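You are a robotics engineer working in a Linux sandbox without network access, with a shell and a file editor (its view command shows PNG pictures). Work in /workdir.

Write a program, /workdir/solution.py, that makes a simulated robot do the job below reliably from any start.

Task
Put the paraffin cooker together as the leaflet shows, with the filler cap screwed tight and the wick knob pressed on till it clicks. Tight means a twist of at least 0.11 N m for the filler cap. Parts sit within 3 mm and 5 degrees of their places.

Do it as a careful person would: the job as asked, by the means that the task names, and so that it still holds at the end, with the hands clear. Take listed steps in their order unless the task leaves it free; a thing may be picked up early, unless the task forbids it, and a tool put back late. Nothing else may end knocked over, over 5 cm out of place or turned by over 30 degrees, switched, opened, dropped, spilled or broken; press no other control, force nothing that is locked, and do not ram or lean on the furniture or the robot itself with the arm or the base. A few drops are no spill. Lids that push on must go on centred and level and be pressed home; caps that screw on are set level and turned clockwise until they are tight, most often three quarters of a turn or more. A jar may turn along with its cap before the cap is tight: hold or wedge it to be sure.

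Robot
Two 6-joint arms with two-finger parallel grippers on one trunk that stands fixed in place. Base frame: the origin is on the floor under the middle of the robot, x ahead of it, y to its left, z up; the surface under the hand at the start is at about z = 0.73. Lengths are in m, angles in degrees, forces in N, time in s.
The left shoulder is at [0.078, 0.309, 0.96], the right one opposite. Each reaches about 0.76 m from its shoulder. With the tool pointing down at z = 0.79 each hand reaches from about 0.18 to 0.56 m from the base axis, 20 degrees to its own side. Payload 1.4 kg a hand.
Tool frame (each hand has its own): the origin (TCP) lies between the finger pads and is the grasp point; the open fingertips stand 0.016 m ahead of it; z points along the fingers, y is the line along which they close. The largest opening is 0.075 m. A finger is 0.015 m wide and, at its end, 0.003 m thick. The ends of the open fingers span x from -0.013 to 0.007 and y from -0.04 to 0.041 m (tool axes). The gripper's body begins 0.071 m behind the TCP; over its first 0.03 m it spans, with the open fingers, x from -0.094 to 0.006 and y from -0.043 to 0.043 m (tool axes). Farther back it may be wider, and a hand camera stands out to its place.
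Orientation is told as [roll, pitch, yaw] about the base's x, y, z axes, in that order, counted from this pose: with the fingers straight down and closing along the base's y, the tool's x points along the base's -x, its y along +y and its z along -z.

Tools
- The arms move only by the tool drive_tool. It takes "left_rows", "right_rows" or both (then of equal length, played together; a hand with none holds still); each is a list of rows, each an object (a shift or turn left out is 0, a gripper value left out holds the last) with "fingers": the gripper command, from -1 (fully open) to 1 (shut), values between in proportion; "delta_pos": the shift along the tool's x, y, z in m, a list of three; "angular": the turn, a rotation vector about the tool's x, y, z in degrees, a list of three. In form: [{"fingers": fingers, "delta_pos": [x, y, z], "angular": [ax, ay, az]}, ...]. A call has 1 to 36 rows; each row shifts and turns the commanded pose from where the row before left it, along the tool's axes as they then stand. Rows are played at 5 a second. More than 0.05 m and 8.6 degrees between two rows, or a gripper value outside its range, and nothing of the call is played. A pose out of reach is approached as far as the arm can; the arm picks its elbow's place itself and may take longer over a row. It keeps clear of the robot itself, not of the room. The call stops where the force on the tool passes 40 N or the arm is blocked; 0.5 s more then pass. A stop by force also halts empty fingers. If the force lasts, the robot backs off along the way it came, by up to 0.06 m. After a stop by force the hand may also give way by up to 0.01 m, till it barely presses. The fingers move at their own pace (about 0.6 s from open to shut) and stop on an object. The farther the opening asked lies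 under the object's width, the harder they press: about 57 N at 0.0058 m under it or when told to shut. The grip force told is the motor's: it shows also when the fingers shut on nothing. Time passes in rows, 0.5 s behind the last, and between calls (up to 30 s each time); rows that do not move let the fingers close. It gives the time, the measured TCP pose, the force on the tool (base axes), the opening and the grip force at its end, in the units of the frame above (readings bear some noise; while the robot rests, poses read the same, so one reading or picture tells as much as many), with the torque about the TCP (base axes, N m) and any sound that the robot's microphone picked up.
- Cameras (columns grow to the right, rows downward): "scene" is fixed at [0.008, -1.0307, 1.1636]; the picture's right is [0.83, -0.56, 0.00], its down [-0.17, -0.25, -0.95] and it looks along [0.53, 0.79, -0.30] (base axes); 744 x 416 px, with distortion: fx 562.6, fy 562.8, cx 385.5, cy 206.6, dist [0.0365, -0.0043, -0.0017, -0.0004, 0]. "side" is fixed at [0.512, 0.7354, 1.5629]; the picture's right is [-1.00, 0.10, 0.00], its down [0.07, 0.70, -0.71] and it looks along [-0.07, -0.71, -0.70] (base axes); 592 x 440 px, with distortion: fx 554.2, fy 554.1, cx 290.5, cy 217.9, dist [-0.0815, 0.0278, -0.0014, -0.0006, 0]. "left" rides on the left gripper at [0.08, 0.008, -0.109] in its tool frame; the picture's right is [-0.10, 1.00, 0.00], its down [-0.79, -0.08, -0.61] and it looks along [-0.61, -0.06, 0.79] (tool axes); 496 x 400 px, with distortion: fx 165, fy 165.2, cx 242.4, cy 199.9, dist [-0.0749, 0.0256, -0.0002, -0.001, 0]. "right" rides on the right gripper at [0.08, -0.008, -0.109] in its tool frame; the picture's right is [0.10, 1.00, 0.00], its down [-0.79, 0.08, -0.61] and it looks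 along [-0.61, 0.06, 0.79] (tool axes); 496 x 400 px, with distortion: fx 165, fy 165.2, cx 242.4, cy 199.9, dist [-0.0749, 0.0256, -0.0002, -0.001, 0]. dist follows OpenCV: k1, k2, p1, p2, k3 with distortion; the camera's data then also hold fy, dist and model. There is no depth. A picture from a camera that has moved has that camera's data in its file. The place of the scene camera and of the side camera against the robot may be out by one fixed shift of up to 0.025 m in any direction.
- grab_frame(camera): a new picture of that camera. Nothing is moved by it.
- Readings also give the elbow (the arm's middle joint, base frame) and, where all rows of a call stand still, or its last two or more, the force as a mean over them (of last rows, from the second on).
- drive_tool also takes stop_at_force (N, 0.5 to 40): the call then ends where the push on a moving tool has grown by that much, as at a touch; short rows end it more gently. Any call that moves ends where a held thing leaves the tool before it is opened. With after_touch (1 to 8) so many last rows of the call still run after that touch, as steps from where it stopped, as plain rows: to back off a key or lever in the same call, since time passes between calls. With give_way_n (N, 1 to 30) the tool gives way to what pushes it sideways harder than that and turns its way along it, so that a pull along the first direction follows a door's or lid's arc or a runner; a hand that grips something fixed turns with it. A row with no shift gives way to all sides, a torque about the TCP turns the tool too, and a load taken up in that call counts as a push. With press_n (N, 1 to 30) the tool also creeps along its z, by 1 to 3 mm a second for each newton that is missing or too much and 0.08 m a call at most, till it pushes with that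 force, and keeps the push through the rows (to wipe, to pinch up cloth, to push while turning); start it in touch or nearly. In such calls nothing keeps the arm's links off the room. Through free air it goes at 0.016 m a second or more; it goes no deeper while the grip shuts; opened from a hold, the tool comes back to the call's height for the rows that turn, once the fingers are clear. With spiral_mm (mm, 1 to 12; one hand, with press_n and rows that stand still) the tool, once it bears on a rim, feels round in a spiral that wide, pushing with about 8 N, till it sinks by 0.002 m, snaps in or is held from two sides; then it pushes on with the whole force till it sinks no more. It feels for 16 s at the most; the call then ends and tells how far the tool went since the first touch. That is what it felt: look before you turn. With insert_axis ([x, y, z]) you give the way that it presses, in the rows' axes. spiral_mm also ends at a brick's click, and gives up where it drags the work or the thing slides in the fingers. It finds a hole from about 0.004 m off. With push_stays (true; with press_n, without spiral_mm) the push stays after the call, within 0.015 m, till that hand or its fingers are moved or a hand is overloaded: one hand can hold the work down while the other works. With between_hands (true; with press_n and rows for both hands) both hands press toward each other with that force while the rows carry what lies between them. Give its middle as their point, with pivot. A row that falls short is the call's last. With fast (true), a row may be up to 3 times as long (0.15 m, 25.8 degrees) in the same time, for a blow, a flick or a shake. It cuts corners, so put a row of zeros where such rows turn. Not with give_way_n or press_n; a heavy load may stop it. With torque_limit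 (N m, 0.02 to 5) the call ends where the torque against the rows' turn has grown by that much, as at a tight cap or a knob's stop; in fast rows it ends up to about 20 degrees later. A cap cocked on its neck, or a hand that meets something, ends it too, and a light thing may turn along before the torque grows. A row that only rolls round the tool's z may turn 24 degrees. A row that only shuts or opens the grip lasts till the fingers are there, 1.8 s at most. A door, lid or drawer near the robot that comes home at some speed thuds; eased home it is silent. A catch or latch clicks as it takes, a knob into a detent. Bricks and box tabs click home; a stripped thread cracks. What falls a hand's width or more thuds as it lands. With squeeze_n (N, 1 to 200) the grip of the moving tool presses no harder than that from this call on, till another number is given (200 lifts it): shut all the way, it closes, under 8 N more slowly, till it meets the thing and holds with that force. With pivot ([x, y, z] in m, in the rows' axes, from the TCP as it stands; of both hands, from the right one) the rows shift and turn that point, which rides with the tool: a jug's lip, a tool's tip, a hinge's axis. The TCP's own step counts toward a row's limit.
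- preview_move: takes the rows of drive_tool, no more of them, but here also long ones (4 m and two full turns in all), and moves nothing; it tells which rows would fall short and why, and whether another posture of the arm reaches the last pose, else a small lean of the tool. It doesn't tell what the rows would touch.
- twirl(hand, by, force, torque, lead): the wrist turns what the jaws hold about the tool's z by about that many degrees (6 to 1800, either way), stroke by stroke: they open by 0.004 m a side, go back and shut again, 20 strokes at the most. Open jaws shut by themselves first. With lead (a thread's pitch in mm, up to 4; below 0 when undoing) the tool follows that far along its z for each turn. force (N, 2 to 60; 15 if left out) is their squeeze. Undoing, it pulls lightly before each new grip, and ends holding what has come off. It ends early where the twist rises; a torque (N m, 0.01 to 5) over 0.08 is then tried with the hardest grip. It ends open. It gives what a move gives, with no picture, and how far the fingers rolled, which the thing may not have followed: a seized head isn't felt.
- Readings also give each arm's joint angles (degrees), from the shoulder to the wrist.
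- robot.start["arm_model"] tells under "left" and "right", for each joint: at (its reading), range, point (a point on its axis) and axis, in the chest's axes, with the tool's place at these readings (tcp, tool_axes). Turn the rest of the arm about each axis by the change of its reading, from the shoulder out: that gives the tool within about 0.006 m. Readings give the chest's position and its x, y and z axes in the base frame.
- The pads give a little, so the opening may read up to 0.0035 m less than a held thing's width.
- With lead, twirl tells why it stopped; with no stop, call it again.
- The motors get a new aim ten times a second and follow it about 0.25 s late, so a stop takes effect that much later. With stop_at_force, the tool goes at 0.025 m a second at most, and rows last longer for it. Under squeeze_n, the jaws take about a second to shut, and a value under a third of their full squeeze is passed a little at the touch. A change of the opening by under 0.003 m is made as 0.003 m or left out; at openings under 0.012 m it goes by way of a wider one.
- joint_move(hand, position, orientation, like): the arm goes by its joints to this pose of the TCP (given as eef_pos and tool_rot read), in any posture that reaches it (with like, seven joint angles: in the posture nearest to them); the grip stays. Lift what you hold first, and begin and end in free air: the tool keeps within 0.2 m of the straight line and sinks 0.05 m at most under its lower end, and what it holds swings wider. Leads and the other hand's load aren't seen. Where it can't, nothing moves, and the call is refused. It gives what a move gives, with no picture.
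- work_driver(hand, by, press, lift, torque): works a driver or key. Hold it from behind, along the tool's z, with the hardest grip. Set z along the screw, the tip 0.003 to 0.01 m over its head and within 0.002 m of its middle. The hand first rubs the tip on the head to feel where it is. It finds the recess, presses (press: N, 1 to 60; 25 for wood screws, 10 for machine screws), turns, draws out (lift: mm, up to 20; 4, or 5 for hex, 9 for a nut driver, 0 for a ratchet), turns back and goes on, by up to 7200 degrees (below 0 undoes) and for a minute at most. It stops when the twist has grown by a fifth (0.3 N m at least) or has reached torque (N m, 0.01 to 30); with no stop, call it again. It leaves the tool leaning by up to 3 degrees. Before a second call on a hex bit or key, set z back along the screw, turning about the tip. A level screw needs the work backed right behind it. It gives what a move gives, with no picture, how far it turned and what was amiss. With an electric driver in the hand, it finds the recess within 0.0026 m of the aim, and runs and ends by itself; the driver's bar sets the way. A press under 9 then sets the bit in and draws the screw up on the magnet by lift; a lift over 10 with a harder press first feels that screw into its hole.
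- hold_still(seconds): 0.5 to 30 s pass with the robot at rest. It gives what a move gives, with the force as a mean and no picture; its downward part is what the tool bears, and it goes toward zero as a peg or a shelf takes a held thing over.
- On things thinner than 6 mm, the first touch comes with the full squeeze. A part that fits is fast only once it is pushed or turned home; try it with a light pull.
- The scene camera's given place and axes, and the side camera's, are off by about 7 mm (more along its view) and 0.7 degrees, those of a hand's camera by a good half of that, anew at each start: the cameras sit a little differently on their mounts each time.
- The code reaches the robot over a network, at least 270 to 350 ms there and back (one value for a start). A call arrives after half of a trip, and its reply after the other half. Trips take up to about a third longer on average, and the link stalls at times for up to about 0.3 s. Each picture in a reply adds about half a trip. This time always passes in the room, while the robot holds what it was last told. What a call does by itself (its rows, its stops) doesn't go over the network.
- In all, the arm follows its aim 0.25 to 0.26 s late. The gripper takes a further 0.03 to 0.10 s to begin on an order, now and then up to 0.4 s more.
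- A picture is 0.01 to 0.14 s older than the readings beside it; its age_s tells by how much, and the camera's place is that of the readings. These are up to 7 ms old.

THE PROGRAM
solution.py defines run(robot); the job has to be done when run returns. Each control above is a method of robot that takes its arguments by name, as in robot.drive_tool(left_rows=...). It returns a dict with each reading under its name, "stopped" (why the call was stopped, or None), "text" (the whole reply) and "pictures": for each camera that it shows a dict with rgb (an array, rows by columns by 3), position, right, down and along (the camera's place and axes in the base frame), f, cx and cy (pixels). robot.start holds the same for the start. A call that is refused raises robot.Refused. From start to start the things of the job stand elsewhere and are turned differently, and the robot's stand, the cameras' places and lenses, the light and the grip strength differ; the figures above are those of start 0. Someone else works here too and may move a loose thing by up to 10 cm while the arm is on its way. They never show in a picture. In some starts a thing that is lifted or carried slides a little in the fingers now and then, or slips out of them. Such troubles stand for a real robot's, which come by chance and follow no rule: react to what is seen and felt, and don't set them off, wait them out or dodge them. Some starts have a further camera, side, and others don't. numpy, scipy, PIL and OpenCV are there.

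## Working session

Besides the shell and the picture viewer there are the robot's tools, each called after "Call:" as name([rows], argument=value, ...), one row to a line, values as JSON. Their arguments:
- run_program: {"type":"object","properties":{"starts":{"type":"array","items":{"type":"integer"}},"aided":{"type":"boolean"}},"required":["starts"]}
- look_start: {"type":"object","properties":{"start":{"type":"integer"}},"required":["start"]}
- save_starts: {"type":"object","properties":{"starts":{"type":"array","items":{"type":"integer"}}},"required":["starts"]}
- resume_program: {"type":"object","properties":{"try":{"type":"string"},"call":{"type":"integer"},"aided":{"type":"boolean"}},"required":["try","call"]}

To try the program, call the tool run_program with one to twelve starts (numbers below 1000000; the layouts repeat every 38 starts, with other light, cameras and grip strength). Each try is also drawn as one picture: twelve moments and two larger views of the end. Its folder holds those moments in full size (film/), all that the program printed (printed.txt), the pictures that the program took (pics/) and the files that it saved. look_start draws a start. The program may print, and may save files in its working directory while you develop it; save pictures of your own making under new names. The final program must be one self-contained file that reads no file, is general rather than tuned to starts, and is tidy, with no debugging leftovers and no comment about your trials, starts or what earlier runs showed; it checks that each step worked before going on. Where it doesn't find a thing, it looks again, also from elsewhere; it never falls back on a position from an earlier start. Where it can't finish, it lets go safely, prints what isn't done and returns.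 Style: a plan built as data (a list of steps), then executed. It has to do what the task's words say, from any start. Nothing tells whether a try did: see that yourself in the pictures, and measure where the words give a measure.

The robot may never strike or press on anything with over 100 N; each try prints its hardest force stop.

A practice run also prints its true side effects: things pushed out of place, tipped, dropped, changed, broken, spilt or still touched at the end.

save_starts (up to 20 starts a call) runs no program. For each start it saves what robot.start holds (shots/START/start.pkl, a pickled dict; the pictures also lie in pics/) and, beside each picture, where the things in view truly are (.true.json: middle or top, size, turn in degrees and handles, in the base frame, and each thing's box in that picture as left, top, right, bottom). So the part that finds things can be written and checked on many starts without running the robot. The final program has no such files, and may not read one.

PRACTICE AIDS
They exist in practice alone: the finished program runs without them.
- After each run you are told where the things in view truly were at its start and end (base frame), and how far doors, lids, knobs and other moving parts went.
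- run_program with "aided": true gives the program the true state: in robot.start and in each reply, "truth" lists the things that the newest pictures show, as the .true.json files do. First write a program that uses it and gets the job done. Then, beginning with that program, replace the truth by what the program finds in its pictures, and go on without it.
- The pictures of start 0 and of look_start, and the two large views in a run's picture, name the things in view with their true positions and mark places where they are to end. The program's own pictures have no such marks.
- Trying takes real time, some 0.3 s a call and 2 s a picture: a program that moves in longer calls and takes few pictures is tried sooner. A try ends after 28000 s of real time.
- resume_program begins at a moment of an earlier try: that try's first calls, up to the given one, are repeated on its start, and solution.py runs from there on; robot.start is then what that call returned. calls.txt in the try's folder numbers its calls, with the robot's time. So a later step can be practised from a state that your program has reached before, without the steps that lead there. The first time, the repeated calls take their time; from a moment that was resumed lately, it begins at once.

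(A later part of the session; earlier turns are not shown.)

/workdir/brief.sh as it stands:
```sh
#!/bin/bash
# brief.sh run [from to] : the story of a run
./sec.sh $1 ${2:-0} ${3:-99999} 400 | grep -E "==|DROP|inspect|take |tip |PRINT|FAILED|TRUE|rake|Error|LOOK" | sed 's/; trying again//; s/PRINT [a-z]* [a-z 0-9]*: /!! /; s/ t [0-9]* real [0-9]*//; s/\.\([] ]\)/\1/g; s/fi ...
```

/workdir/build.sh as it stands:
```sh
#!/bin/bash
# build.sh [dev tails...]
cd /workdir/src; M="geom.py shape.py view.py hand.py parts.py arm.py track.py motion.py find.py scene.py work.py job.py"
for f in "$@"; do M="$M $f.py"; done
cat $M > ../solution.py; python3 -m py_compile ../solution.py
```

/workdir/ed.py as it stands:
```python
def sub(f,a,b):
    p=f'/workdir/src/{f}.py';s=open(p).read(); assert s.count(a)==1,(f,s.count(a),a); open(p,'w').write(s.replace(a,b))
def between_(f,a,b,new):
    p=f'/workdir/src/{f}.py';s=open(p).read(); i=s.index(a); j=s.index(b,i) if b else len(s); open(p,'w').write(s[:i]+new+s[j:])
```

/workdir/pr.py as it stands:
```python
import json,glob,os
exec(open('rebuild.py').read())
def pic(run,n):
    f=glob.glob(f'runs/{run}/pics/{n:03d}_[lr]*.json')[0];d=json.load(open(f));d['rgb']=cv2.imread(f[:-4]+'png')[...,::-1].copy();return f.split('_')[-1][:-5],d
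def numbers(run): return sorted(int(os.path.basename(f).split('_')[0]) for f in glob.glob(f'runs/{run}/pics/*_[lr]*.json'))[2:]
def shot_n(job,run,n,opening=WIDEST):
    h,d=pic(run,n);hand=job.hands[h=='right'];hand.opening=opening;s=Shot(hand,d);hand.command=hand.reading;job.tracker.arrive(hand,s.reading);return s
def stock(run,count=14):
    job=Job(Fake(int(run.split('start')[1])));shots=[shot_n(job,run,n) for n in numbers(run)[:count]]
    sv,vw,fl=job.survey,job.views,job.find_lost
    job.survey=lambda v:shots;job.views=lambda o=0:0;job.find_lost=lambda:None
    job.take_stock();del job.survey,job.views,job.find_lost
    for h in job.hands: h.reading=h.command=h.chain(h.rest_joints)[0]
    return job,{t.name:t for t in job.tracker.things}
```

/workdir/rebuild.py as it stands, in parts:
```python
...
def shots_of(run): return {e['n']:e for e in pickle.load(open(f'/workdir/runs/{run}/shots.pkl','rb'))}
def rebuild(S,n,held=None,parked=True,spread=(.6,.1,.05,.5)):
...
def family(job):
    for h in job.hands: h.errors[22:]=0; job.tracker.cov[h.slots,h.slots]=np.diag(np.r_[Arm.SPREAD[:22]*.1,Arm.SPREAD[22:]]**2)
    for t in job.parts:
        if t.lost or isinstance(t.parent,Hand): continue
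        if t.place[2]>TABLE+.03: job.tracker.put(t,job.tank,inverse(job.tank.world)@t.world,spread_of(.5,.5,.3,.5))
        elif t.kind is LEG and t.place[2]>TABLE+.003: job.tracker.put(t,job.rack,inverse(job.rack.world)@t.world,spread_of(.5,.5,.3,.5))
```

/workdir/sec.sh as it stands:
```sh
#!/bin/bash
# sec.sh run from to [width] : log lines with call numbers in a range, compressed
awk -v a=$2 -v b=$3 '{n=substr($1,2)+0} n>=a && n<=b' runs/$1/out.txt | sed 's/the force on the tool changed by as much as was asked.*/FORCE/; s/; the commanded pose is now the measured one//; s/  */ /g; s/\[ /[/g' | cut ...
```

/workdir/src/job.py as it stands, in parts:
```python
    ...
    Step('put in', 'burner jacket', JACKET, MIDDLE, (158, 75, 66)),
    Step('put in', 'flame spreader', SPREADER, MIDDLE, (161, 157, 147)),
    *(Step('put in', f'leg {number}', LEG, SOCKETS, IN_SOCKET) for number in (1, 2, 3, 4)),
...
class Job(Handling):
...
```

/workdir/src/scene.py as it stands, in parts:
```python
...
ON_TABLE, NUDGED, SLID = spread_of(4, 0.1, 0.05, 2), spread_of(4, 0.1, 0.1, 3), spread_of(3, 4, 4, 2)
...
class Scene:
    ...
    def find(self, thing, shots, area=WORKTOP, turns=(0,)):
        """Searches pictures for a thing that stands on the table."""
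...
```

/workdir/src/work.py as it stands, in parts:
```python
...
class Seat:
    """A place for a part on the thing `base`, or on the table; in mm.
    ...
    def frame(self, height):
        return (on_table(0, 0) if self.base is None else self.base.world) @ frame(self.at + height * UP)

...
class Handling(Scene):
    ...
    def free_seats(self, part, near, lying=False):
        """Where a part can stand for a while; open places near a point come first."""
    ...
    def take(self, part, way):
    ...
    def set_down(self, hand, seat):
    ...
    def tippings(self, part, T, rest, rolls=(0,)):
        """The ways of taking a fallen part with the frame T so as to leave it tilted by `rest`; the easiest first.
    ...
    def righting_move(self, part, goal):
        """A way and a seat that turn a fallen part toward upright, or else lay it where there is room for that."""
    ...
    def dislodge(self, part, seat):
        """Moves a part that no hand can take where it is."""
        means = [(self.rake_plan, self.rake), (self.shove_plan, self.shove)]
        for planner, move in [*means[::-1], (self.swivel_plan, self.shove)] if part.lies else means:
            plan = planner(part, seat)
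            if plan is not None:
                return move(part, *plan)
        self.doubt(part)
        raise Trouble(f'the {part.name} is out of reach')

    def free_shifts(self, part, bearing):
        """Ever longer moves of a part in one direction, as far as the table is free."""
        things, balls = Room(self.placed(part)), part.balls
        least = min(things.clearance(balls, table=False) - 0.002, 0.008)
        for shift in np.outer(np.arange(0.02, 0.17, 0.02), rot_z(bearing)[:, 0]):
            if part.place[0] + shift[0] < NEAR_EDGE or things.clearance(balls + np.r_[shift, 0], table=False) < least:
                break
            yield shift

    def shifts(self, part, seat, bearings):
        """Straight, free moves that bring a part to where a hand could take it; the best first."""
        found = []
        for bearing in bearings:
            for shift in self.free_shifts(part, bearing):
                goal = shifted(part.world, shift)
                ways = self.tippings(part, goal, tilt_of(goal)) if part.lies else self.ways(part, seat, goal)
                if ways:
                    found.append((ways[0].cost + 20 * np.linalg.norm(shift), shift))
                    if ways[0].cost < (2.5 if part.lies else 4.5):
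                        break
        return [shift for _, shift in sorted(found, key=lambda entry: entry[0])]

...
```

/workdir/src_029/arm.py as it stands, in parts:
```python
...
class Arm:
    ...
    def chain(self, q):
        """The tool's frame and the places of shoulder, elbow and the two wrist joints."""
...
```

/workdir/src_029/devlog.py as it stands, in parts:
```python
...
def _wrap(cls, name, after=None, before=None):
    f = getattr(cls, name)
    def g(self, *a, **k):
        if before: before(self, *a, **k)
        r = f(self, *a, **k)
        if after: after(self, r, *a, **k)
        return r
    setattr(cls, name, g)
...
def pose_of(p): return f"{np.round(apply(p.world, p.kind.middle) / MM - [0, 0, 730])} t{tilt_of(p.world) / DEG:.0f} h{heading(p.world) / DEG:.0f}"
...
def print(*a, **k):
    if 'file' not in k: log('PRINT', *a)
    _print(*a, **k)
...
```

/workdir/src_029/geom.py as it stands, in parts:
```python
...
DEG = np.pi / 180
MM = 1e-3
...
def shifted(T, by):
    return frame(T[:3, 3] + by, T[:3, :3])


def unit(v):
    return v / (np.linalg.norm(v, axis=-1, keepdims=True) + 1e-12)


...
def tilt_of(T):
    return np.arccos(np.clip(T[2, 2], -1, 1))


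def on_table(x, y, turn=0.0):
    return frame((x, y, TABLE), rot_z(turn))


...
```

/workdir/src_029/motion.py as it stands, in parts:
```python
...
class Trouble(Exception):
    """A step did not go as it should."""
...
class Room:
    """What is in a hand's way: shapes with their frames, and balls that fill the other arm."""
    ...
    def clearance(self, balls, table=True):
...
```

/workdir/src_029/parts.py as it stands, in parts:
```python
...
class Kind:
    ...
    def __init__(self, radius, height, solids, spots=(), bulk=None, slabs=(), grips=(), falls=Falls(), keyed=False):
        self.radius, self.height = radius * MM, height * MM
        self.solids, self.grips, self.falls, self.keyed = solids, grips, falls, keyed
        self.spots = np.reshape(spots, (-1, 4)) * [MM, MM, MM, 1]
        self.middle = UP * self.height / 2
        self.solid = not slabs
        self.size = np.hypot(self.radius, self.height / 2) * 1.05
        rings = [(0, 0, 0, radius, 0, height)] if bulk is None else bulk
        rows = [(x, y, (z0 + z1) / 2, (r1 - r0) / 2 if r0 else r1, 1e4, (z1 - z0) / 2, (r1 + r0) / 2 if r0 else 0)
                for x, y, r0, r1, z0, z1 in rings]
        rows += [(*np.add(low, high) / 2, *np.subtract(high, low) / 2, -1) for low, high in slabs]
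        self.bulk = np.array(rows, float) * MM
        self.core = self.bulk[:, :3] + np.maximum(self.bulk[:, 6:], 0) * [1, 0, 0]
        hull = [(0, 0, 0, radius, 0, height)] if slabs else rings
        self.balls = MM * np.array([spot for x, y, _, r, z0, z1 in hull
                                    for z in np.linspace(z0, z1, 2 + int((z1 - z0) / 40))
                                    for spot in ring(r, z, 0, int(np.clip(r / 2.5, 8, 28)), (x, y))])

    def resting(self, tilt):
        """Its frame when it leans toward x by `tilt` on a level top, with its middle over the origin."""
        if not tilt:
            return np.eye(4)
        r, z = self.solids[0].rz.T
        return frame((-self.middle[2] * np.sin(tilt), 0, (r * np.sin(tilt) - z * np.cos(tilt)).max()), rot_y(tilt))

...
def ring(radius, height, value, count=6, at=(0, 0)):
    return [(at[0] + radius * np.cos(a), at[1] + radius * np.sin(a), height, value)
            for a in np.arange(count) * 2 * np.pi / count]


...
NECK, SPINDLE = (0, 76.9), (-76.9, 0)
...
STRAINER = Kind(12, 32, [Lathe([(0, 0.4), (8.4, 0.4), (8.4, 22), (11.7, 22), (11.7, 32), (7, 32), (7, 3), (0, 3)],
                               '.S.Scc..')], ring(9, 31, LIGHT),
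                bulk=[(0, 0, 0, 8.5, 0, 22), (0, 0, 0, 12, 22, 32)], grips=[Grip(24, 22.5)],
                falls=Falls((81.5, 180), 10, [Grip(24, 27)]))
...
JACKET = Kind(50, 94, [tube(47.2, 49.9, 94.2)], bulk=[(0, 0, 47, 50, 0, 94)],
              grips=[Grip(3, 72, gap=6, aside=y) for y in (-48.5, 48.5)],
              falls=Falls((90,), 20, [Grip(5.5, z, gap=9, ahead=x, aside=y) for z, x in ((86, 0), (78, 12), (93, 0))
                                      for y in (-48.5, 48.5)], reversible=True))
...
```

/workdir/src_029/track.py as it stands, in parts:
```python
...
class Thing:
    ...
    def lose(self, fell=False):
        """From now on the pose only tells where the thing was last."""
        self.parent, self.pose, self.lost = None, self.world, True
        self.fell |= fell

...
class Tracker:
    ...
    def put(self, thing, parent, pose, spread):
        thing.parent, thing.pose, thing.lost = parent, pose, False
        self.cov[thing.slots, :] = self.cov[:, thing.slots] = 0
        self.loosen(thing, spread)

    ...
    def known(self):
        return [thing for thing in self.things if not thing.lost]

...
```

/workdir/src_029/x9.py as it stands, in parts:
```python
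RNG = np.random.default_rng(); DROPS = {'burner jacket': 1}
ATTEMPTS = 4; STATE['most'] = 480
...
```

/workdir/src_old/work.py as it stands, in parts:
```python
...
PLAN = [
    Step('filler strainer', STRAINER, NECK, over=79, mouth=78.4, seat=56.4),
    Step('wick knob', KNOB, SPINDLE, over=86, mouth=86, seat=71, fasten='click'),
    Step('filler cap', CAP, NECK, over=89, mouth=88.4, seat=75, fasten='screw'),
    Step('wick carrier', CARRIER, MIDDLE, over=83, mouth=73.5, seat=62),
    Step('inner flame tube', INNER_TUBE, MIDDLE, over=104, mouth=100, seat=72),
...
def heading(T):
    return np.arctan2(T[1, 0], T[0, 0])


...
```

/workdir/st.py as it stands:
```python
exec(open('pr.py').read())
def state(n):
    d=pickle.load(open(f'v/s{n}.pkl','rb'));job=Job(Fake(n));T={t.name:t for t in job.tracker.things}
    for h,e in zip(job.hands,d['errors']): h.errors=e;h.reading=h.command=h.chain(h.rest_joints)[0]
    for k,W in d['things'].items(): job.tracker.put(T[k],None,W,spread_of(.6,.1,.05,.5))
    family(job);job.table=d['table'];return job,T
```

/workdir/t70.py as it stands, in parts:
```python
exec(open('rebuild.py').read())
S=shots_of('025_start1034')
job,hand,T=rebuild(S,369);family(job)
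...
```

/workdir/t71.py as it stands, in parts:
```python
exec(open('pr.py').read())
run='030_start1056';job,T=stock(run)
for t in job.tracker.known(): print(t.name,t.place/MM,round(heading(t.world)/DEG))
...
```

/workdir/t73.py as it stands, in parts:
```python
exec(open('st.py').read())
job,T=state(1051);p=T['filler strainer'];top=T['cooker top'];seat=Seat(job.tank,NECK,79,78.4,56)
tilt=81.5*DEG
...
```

```bash
cd /workdir && export OMP_NUM_THREADS=1; python3 - <<'E'
from ed import sub
sub('parts', "np.maximum(self.bulk[:, 6:], 0) * [1, 0, 0]", "np.maximum(self.bulk[:, 6:], 0) * [0.7, 0, 0]")
sub('work', '''        """Moves a part that no hand can take where it is."""
        means = [(self.rake_plan, self.rake), (self.shove_plan, self.shove)]
        for planner, move in [*means[::-1], (self.swivel_plan, self.shove)] if part.lies else means:
''', '''        """Moves a part that no hand can take where it is, or else what is in the way."""
        means = [(self.rake_plan, self.rake), (self.shove_plan, self.shove), (self.clearing_plan, self.clear)]
        for planner, move in [*means[::-1], (self.swivel_plan, self.shove)] if part.lies else means:
''')
sub('work', '''    def free_shifts(self, part, bearing):
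''', '''    def effort(self, part, seat, T):
        """The cost of the easiest way to take a part when it has the frame T."""
        ways = self.tippings(part, T, tilt_of(T)) if part.lies else self.ways(part, seat, T)
        return ways[0].cost if ways else np.inf

    def clearing_plan(self, part, seat):
        """A loose part that hinders the taking of this one, a way to take that and a place to leave it; or None."""
        def gap(other):
            return Room([(other.world, other.kind)]).clearance(part.balls, table=False)

        enough = min(self.effort(part, seat, part.world) - 1, 6 if part.lies else 10)
        loose = [other for other in self.parts if other is not part and other.parent is None and not other.lies]
        for other in sorted((other for other in loose if gap(other) < 0.1), key=gap):
            pose, options = other.pose, []
            for stage in self.free_seats(other, other.place + 0.1 * unit(other.place - part.place))[:10]:
                other.pose = stage.frame(0)
                options.append((self.effort(part, seat, part.world) - 10 * min(gap(other), 0.1), stage))
            other.pose = pose
            for _, stage in sorted((option for option in options if option[0] < enough - 1), key=lambda o: o[0]):
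                for way in self.ways(other, stage)[:1]:
                    return other, way, stage
        return None

    def clear(self, _, other, way, stage):
        self.take(other, way)
        self.set_down(way.hand, stage)

    def free_shifts(self, part, bearing):
''')
sub('work', '''                goal = shifted(part.world, shift)
                ways = self.tippings(part, goal, tilt_of(goal)) if part.lies else self.ways(part, seat, goal)
                if ways:
                    found.append((ways[0].cost + 20 * np.linalg.norm(shift), shift))
                    if ways[0].cost < (2.5 if part.lies else 4.5):
                        break
''', '''                effort = self.effort(part, seat, shifted(part.world, shift))
                if np.isfinite(effort):
                    found.append((effort + 20 * np.linalg.norm(shift), shift))
                if effort < (2.5 if part.lies else 4.5):
                    break
''')
E
cat > t74.py <<'E'
exec(open('st.py').read())
def show(job,p,seat):
    t=time.time();r=job.clearing_plan(p,seat);print(p.name,'effort',job.effort(p,seat,p.world),'->',r and (r[0].name,r[0].place/MM,r[1].hand.name,round(r[1].lean/DEG),r[1].cost,r[2].at/MM),round(time.time()-t,1),flush=True)
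    if r:
        o=r[0];W=o.pose;o.pose=r[2].frame(0);t=time.time();m=job.righting_move(p,seat);print('   then',job.effort(p,seat,p.world),m and (m[0].hand.name,m[0].cost,m[1].at/MM,tilt_of(m[0].rest)/DEG),round(time.time()-t,1));o.pose=W
job,T=state(1051);p=T['filler strainer'];seat=Seat(job.tank,NECK,79,78.4,56)
for h in (90,150,210,270):
    job.tracker.put(p,None,on_table(.584,.101,h*DEG)@STRAINER.resting(81.5*DEG),ON_TABLE);p.fell=True;show(job,p,seat)
for run,n in (('028_start1022',122),('025_start1034',369)):
    S=shots_of(run);n=max(k for k in S if k<=n);job,hand,T=rebuild(S,n);family(job);j=T['burner jacket'];seat=Seat(job.tank,(0,0),158,75,66)
    hand.reading=hand.command=hand.chain(hand.rest_joints)[0]
    x,y,h=(.439,-.024,7) if '1022' in run else (.389,-.444,146)
    job.tracker.put(j,None,on_table(x,y,h*DEG)@JACKET.resting(90*DEG),ON_TABLE);j.fell=True
    if '1034' in run: job.tracker.put(T['flame spreader'],None,on_table(.371,-.516),ON_TABLE)
    show(job,j,seat)
E
time python3 t74.py; cat src/x9.py
```

```text
filler strainer effort inf -> ('cooker top', array([471.58,  76.09, 730.02]), 'right', 42, np.float64(3.677284394297301), array([ 340., -510.,    0.])) 2.0
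   then 4.454302035727874 ('left', np.float64(4.47811434682048), array([370., 180.,   0.]), np.float64(0.0)) 0.9
filler strainer effort inf -> ('cooker top', array([471.58,  76.09, 730.02]), 'right', 42, np.float64(3.677284394297301), array([ 340., -510.,    0.])) 2.1
   then 2.0719309020083783 ('left', np.float64(2.4906668210325886), array([370., 150.,   0.]), np.float64(0.0)) 0.8
filler strainer effort inf -> ('cooker top', array([471.58,  76.09, 730.02]), 'right', 42, np.float64(3.677284394297301), array([ 340., -510.,    0.])) 2.0
   then 2.6687833694559076 ('left', np.float64(2.9779768155757385), array([370., 180.,   0.]), np.float64(0.0)) 0.7
filler strainer effort inf -> ('cooker top', array([471.58,  76.09, 730.02]), 'right', 42, np.float64(3.677284394297301), array([ 340., -510.,    0.])) 2.2
   then 4.670661630216548 ('left', np.float64(4.670661630216548), array([370., 120.,   0.]), np.float64(81.5)) 2.3
burner jacket effort inf -> None 10.6
burner jacket effort inf -> None 26.2
RNG = np.random.default_rng(); DROPS = {'burner jacket': 1}
ATTEMPTS = 4; STATE['most'] = 480
_sd = Handling.set_down
def _drop(self, hand, seat):
    p = hand.held
    if seat.base is self.tank and DROPS.get(p.name, 0) > 0:
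        DROPS[p.name] -= 1
        seats = self.free_seats(p, p.place, True)[:20]; room = self.room(hand)
        for k in range(9000):
            s = seats[RNG.integers(len(seats))]; tilt = RNG.uniform(60, 100) * DEG
            radial = np.arctan2(*(s.at - hand.base)[1::-1]) + RNG.integers(2) * np.pi + RNG.uniform(-1, 1) * (0.35 + k / 7000)
            T = turned(s.frame(p.kind.size + RNG.uniform(0.0, 0.04)), radial) @ frame(R=rot_y(tilt) @ rot_z(RNG.uniform(0, 6.3))) @ frame(-p.kind.middle) @ inverse(p.pose)
            if np.isfinite(hand.strain(room, [T], hand.laden(0.075, p.kind, p.pose), 5)):
                try: self.park(self.other(hand)); self.go(hand, T)
                except NoWay: continue
                break
        log(' DROP', p.name, k, pose_of(p))
        hand.jaws(min(hand.opening + 0.03, WIDEST)); hand.held = None; p.lose(fell=True)
        hand.glide(hand.tool @ frame(-0.04 * UP))
        raise Trouble('dropped on purpose')
    return _sd(self, hand, seat)
Handling.set_down = _drop
_wrap(Handling, 'swivel_plan', after=lambda s, r, p, *a: log(' tip swivel', r and r[0] / MM, pose_of(p)))
@experiment
def run(robot):
    job = Job(Counted(robot)); job.take_stock()
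    for step in (PLAN[5], PLAN[6], PLAN[8]):
        try: job.carry_out(step)
        except Trouble as t: log('FAILED', step.name, t)
real	0m50.982s
user	0m50.221s
sys	0m0.314s
```

```bash
cd /workdir && export OMP_NUM_THREADS=1; python3 - <<'E'
from ed import sub
sub('work', "        outline = np.array(ring(part.kind.radius, 0.012, 0, 16) + ring(0.6 * part.kind.radius, 0.012, 0))\n",
 "        outline = np.concatenate([ring(share * part.kind.radius, 0.012, 0, count)\n                                  for share, count in ((1, 16), (0.65, 10), (0.3, 5))])\n")
sub('work', '''            pose, options = other.pose, []
            for stage in self.free_seats(other, other.place + 0.1 * unit(other.place - part.place))[:10]:
                other.pose = stage.frame(0)
                options.append((self.effort(part, seat, part.world) - 10 * min(gap(other), 0.1), stage))
            other.pose = pose
            for _, stage in sorted((option for option in options if option[0] < enough - 1), key=lambda o: o[0]):
''', '''            pose, options = other.pose, []
            for stage in self.free_seats(other, other.place + 0.1 * unit(other.place - part.place))[:8]:
                other.pose = stage.frame(0)
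                effort = self.effort(part, seat, part.world)
                options += [(effort - 10 * min(gap(other), 0.08), stage)] if effort < enough else []
            other.pose = pose
            for _, stage in sorted(options, key=lambda option: option[0]):
''')
E
cat >> t74.py <<'E'
    if '1022' in run:
        for t in job.tracker.known():
            if np.linalg.norm(t.place-j.place)<.3: print('    ',t.name,t.place/MM)
        T['cooker top'].lose();print('   without top',job.effort(j,seat,j.world));break
E
time python3 t74.py
```

```text
filler strainer effort inf -> ('cooker top', array([471.58,  76.09, 730.02]), 'left', 20, np.float64(2.8899017982163153), array([430.,  90.,   0.])) 2.2
   then 4.454302035727874 ('left', np.float64(4.657391135710688), array([310.,   0.,   0.]), np.float64(0.0)) 0.8
filler strainer effort inf -> ('cooker top', array([471.58,  76.09, 730.02]), 'left', 20, np.float64(2.8899017982163153), array([430.,  90.,   0.])) 2.3
   then 2.0719309020083783 ('left', np.float64(3.2063186791088545), array([430.,  90.,   0.]), np.float64(0.0)) 1.1
filler strainer effort inf -> ('cooker top', array([471.58,  76.09, 730.02]), 'left', 20, np.float64(2.8899017982163153), array([430.,  90.,   0.])) 2.1
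   then 2.6687833694559076 ('left', np.float64(3.1962563621421736), array([430.,  90.,   0.]), np.float64(0.0)) 1.2
filler strainer effort inf -> ('cooker top', array([471.58,  76.09, 730.02]), 'left', 20, np.float64(2.8899017982163153), array([430.,  90.,   0.])) 2.4
   then 4.670661630216548 ('left', np.float64(4.670661630216548), array([430.,  90.,   0.]), np.float64(81.5)) 1.3
burner jacket effort inf -> None 11.1
     tank [287.97 -41.42 729.94]
     filler cap [297.4  250.31 729.98]
     wick carrier [288.02 -41.43 779.94]
     inner flame tube [288.05 -41.43 801.94]
     outer flame tube [ 209.91 -243.36  730.  ]
     burner jacket [392.35 -29.73 779.9 ]
     cooker top [444.75 191.25 729.97]
     pot stand [ 438.91 -274.67  730.03]
     leaflet [645. -60. 730.]
   without top inf
real	0m26.895s
user	0m26.555s
sys	0m0.122s
```

```bash
cd /workdir && export OMP_NUM_THREADS=1; cat > t75.py <<'E'
exec(open('pr.py').read())
run='030_start1056';job,T=stock(run);p=T['pot stand']
for t in job.parts: t.lose()
N=numbers(run)
for part in (N[-60:-45],N[-15:]):
    shots=[shot_n(job,run,n) for n in part];p.lose()
    print(job.find(p,shots),p.place/MM,heading(p.world)/DEG,flush=True)
for h in job.hands: h.reading=h.command=h.chain(h.rest_joints)[0]
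print([(w.hand.name,round(w.lean/DEG),round(w.cost,1)) for w in job.ways(p,Seat(job.tank,(0,0),194,192,178,fit='loose'))])
E
(python3 t75.py > v/t75.txt 2>&1 &) ; cat > src/x10.py <<'E'
STATE['most'] = 340
_wrap(Handling, 'clearing_plan', after=lambda s, r, p, *a: log(' tip clear', r and (r[0].name, r[2].at / MM), pose_of(p)))
_wrap(Handling, 'swivel_plan', after=lambda s, r, p, *a: log(' tip swivel', r and r[0] / MM, pose_of(p)))
del PLAN[:0]
_co = Job.carry_out
def _first(self, step):
    if step is PLAN[1]: raise Trouble('end of the experiment')
    return _co(self, step)
Job.carry_out = _first
E
./build.sh devlog x10; awk 'length>120' src/work.py src/parts.py
```

```text
(no output)
```

Call:
run_program(starts=[1051])

```text
start 1051: the program ran to its end; ended at 146 s after 63 calls; force stops 0; side effects: none; picture: runs/032_start1051/film.png
truly, at the start (base frame, m): cooker tank middle [0.422, -0.145, 0.773], turned -90.0 degrees; wick carrier middle [0.327, -0.309, 0.749], turned 102.0 degrees; inner flame tube middle [0.285, -0.036, 0.772], turned 155.0 degrees; outer flame tube middle [0.338, -0.52, 0.772], turned 126.0 degrees; burner jacket middle [0.519, -0.55, 0.777], turned 3.0 degrees; flame spreader middle [0.274, -0.123, 0.744], turned 162.0 degrees; filler strainer middle [0.696, 0.124, 0.746], turned 65.0 degrees; cooker leg middle [0.41, 0.235, 0.798], turned -90.0 degrees; cooker leg middle [0.455, 0.235, 0.798], turned -90.0 degrees; cooker leg middle [0.5, 0.235, 0.798], turned -90.0 degrees; cooker leg middle [0.545, 0.235, 0.798], turned -90.0 degrees; cooker top middle [0.469, 0.076, 0.744], turned -94.0 degrees; pot stand middle [0.494, -0.358, 0.745], turned -89.0 degrees; filler cap middle [0.292, 0.071,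 0.741], turned -106.0 degrees; wick knob middle [0.282, 0.153, 0.739], turned 12.0 degrees; blue mailer right inner wall middle [0.357, 0.435, 0.731], turned to 0.0 degrees (shut 90.0, open 0.0)
truly, at the end (base frame, m): cooker tank middle [0.424, -0.147, 0.773], turned -91.0 degrees; wick carrier middle [0.327, -0.309, 0.749], turned 102.0 degrees; inner flame tube middle [0.285, -0.036, 0.772], turned 155.0 degrees; outer flame tube middle [0.338, -0.52, 0.772], turned 126.0 degrees; burner jacket middle [0.519, -0.55, 0.777], turned 3.0 degrees; flame spreader middle [0.274, -0.123, 0.744], turned 162.0 degrees; filler strainer middle [0.426, -0.071, 0.802], turned 66.0 degrees; cooker leg middle [0.41, 0.235, 0.798], turned -90.0 degrees; cooker leg middle [0.455, 0.235, 0.798], turned -90.0 degrees; cooker leg middle [0.5, 0.235, 0.798], turned -90.0 degrees; cooker leg middle [0.545, 0.235, 0.798], turned -90.0 degrees; cooker top middle [0.469, 0.076, 0.744], turned -94.0 degrees; pot stand middle [0.494, -0.358, 0.745], turned -89.0 degrees; filler cap middle [0.292, 0.071, 0.741], turned -106.0 degrees; wick knob middle [0.282, 0.153, 0.739], turned 12.0 degrees; blue mailer right front ear middle [0.274, 0.503, 0.731], turned to -0.0 degrees (shut 90.0, open 0.0)
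truly, parts that move: blue mailer right inner wall turns from 90 (shut) to 0 (open) degrees: 0 at the start, 0 to 0 on the way, 0 at the end; blue mailer right front ear turns from 90 (shut) to 0 (open) degrees: -0 at the start, -0 to -0 on the way, -0 at the end
Stopped: end of the experiment. Not done: put in wick knob, click wick knob, put in filler cap, screw filler cap, put in wick carrier, put in inner flame tube, put in outer flame tube, put in burner jacket, put in flame spreader, put in leg 1, put in leg 2, put in leg 3, put in leg 4, put in cooker top, put in pot stand
```

```bash
cd /workdir; cat v/t75.txt; ./brief.sh 031_start1051 0 999 170
```

```text
True [ 555.33 -266.89  730.01] -0.9943019166611518
True [ 555.34 -266.28  730.01] -0.9301946079085396
[('right', 20, np.float64(2.0)), ('right', 28, np.float64(2.1)), ('right', 35, np.float64(2.2)), ('right', 10, np.float64(2.2)), ('right', 42, np.float64(2.3)), ('right', 48, np.float64(2.5)), ('right', 42, np.float64(2.9)), ('right', 35, np.float64(3.0)), ('right', 48, np.float64(3.0)), ('right', 28, np.float64(3.3)), ('right', 20, np.float64(3.6)), ('right', 54, np.float64(4.0)), ('right', 54, np.float64(4.1))]awk: fatal: cannot open file `runs/031_start1051/out.txt' for reading: No such file or directory
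```

```bash
cd /workdir && cat >> src/x10.py <<'E'
STATE['most'] = 200
_run10 = run
def run(robot):
    if 'scene' not in robot.start.get('pictures', {}) or robot.start.get('time', 0) > 1:
        start = dict(robot.hold_still(seconds=0.5))
        start['pictures'] = {h: robot.grab_frame(camera=h)['pictures'][h] for h in ('left', 'right')}
        class Proxy:
            def __getattr__(s, n): return getattr(robot, n)
        p = Proxy(); p.start = start
        return _run10(p)
    return _run10(robot)
E
./build.sh devlog x10
```

```text
(no output)
```

Call:
resume_program(try="030_start1051", call=187)

```text
start 1051: the program ran to its end; ended at 993 s after 199 calls; force stops 0; side effects: none; picture: runs/033_start1051/film.png
truly, at the start (base frame, m): cooker tank middle [0.422, -0.145, 0.773], turned -90.0 degrees; wick carrier middle [0.327, -0.309, 0.749], turned 102.0 degrees; inner flame tube middle [0.285, -0.036, 0.772], turned 155.0 degrees; outer flame tube middle [0.338, -0.52, 0.772], turned 126.0 degrees; burner jacket middle [0.519, -0.55, 0.777], turned 3.0 degrees; flame spreader middle [0.274, -0.123, 0.744], turned 162.0 degrees; filler strainer middle [0.696, 0.124, 0.746], turned 65.0 degrees; cooker leg middle [0.41, 0.235, 0.798], turned -90.0 degrees; cooker leg middle [0.455, 0.235, 0.798], turned -90.0 degrees; cooker leg middle [0.5, 0.235, 0.798], turned -90.0 degrees; cooker leg middle [0.545, 0.235, 0.798], turned -90.0 degrees; cooker top middle [0.469, 0.076, 0.744], turned -94.0 degrees; pot stand middle [0.494, -0.358, 0.745], turned -89.0 degrees; filler cap middle [0.292, 0.071, 0.741], turned -106.0 degrees; wick knob middle [0.282, 0.153, 0.739], turned 12.0 degrees; blue mailer right inner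 wall middle [0.357, 0.435, 0.731], turned to 0.0 degrees (shut 90.0, open 0.0)
truly, at the end (base frame, m): cooker tank middle [0.422, -0.145, 0.773], turned -90.0 degrees; wick carrier middle [0.327, -0.309, 0.749], turned 102.0 degrees; inner flame tube middle [0.285, -0.036, 0.772], turned 155.0 degrees; outer flame tube middle [0.338, -0.52, 0.772], turned 126.0 degrees; burner jacket middle [0.519, -0.55, 0.777], turned 3.0 degrees; flame spreader middle [0.274, -0.123, 0.744], turned 162.0 degrees; filler strainer middle [0.423, -0.068, 0.802], turned 97.0 degrees; cooker leg middle [0.409, 0.235, 0.798], turned -91.0 degrees; cooker leg middle [0.455, 0.235, 0.798], turned -90.0 degrees; cooker leg middle [0.5, 0.235, 0.798], turned -90.0 degrees; cooker leg middle [0.545, 0.235, 0.798], turned -90.0 degrees; cooker top middle [0.43, 0.088, 0.744], turned -79.0 degrees; pot stand middle [0.494, -0.358, 0.745], turned -89.0 degrees; filler cap middle [0.292, 0.071, 0.741], turned -106.0 degrees; wick knob middle [0.282, 0.153, 0.739], turned 12.0 degrees; blue mailer right front ear middle [0.274, 0.503, 0.731], turned to -0.0 degrees (shut 90.0, open 0.0)
truly, parts that move: blue mailer right inner wall turns from 90 (shut) to 0 (open) degrees: 0 at the start, 0 to 0 on the way, 0 at the end; blue mailer right front ear turns from 90 (shut) to 0 (open) degrees: -0 at the start, -0 to -0 on the way, -0 at the end; blue mailer front wall turns from 90 (shut) to 0 (open) degrees: 0 at the start, 0 to 0 on the way, 0 at the end
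Stopped: end of the experiment. Not done: put in wick knob, click wick knob, put in filler cap, screw filler cap, put in wick carrier, put in inner flame tube, put in outer flame tube, put in burner jacket, put in flame spreader, put in leg 1, put in leg 2, put in leg 3, put in leg 4, put in cooker top, put in pot stand
```

```bash
cd /workdir; r=$(ls -t runs | head -1); echo $r; ./brief.sh $r 0 999 170
```

```text
033_start1051
[29] LOOK FOR strainer
[65] inspect strainer False 0.25/0 0.29/82 0.23/82 [232 561 11] t82 h-0 None
[72] inspect strainer False 0.25/0 0.30/82 0.30/82 [319 426 11] t82 h-90 None
[79] inspect strainer False 0.21/0 0.30/81 0.28/82 [289 435 11] t82 h-0 None
[113] inspect strainer True 0.37/1 0.38/82 0.41/82 [580 104 11] t82 h144 None
[113] == put in strainer
[113] tip clear ('cooker top', array([430., 90., 0])) [580 104 11] t82 h144
[113] take cooker top left lean 20 yaw 300 cost 2.9
[136] tip strainer [592.6 93.9 738.3] tilt 82 to 10 at [430 120 0]
[136] take strainer left lean 41 yaw 0 cost 3.0
[163] inspect strainer True 0.64/0 0.19/81 0.23/82 0.34/180 [429 117 16] t0 h0 None
[163] take strainer right lean 35 yaw 75 cost 3.0
[195] PRINT Stopped: end of the experiment Not done: put in knob, click knob, put in cap, screw cap, put in carrier, put in inner tube, put in outer tube, put in jacket, 
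```

```bash
cd /workdir && ./build.sh && cp -r src src_034 && cp solution.py v/solution_034.py && awk 'length>120' solution.py; wc -l solution.py; grep -c "STATE\|pickle\|open(" solution.py; tail -18 solution.py
```

```text
2642 solution.py
0
        return hand.moment[2] > TIGHT


def run(robot):
    job, left = Job(robot), list(PLAN)
    try:
        job.take_stock()
        while left:
            job.carry_out(left[0])
            left.pop(0)
    except (Trouble, robot.Refused) as trouble:
        print(f'Stopped: {trouble}. Not done: ' + ', '.join(f'{step.action} {step.name}' for step in left))
    try:
        job.free_hands()
        for hand in job.hands:
            job.park(hand)
    except (Trouble, robot.Refused) as trouble:
        print(f'The hands could not be taken clear: {trouble}.')
```

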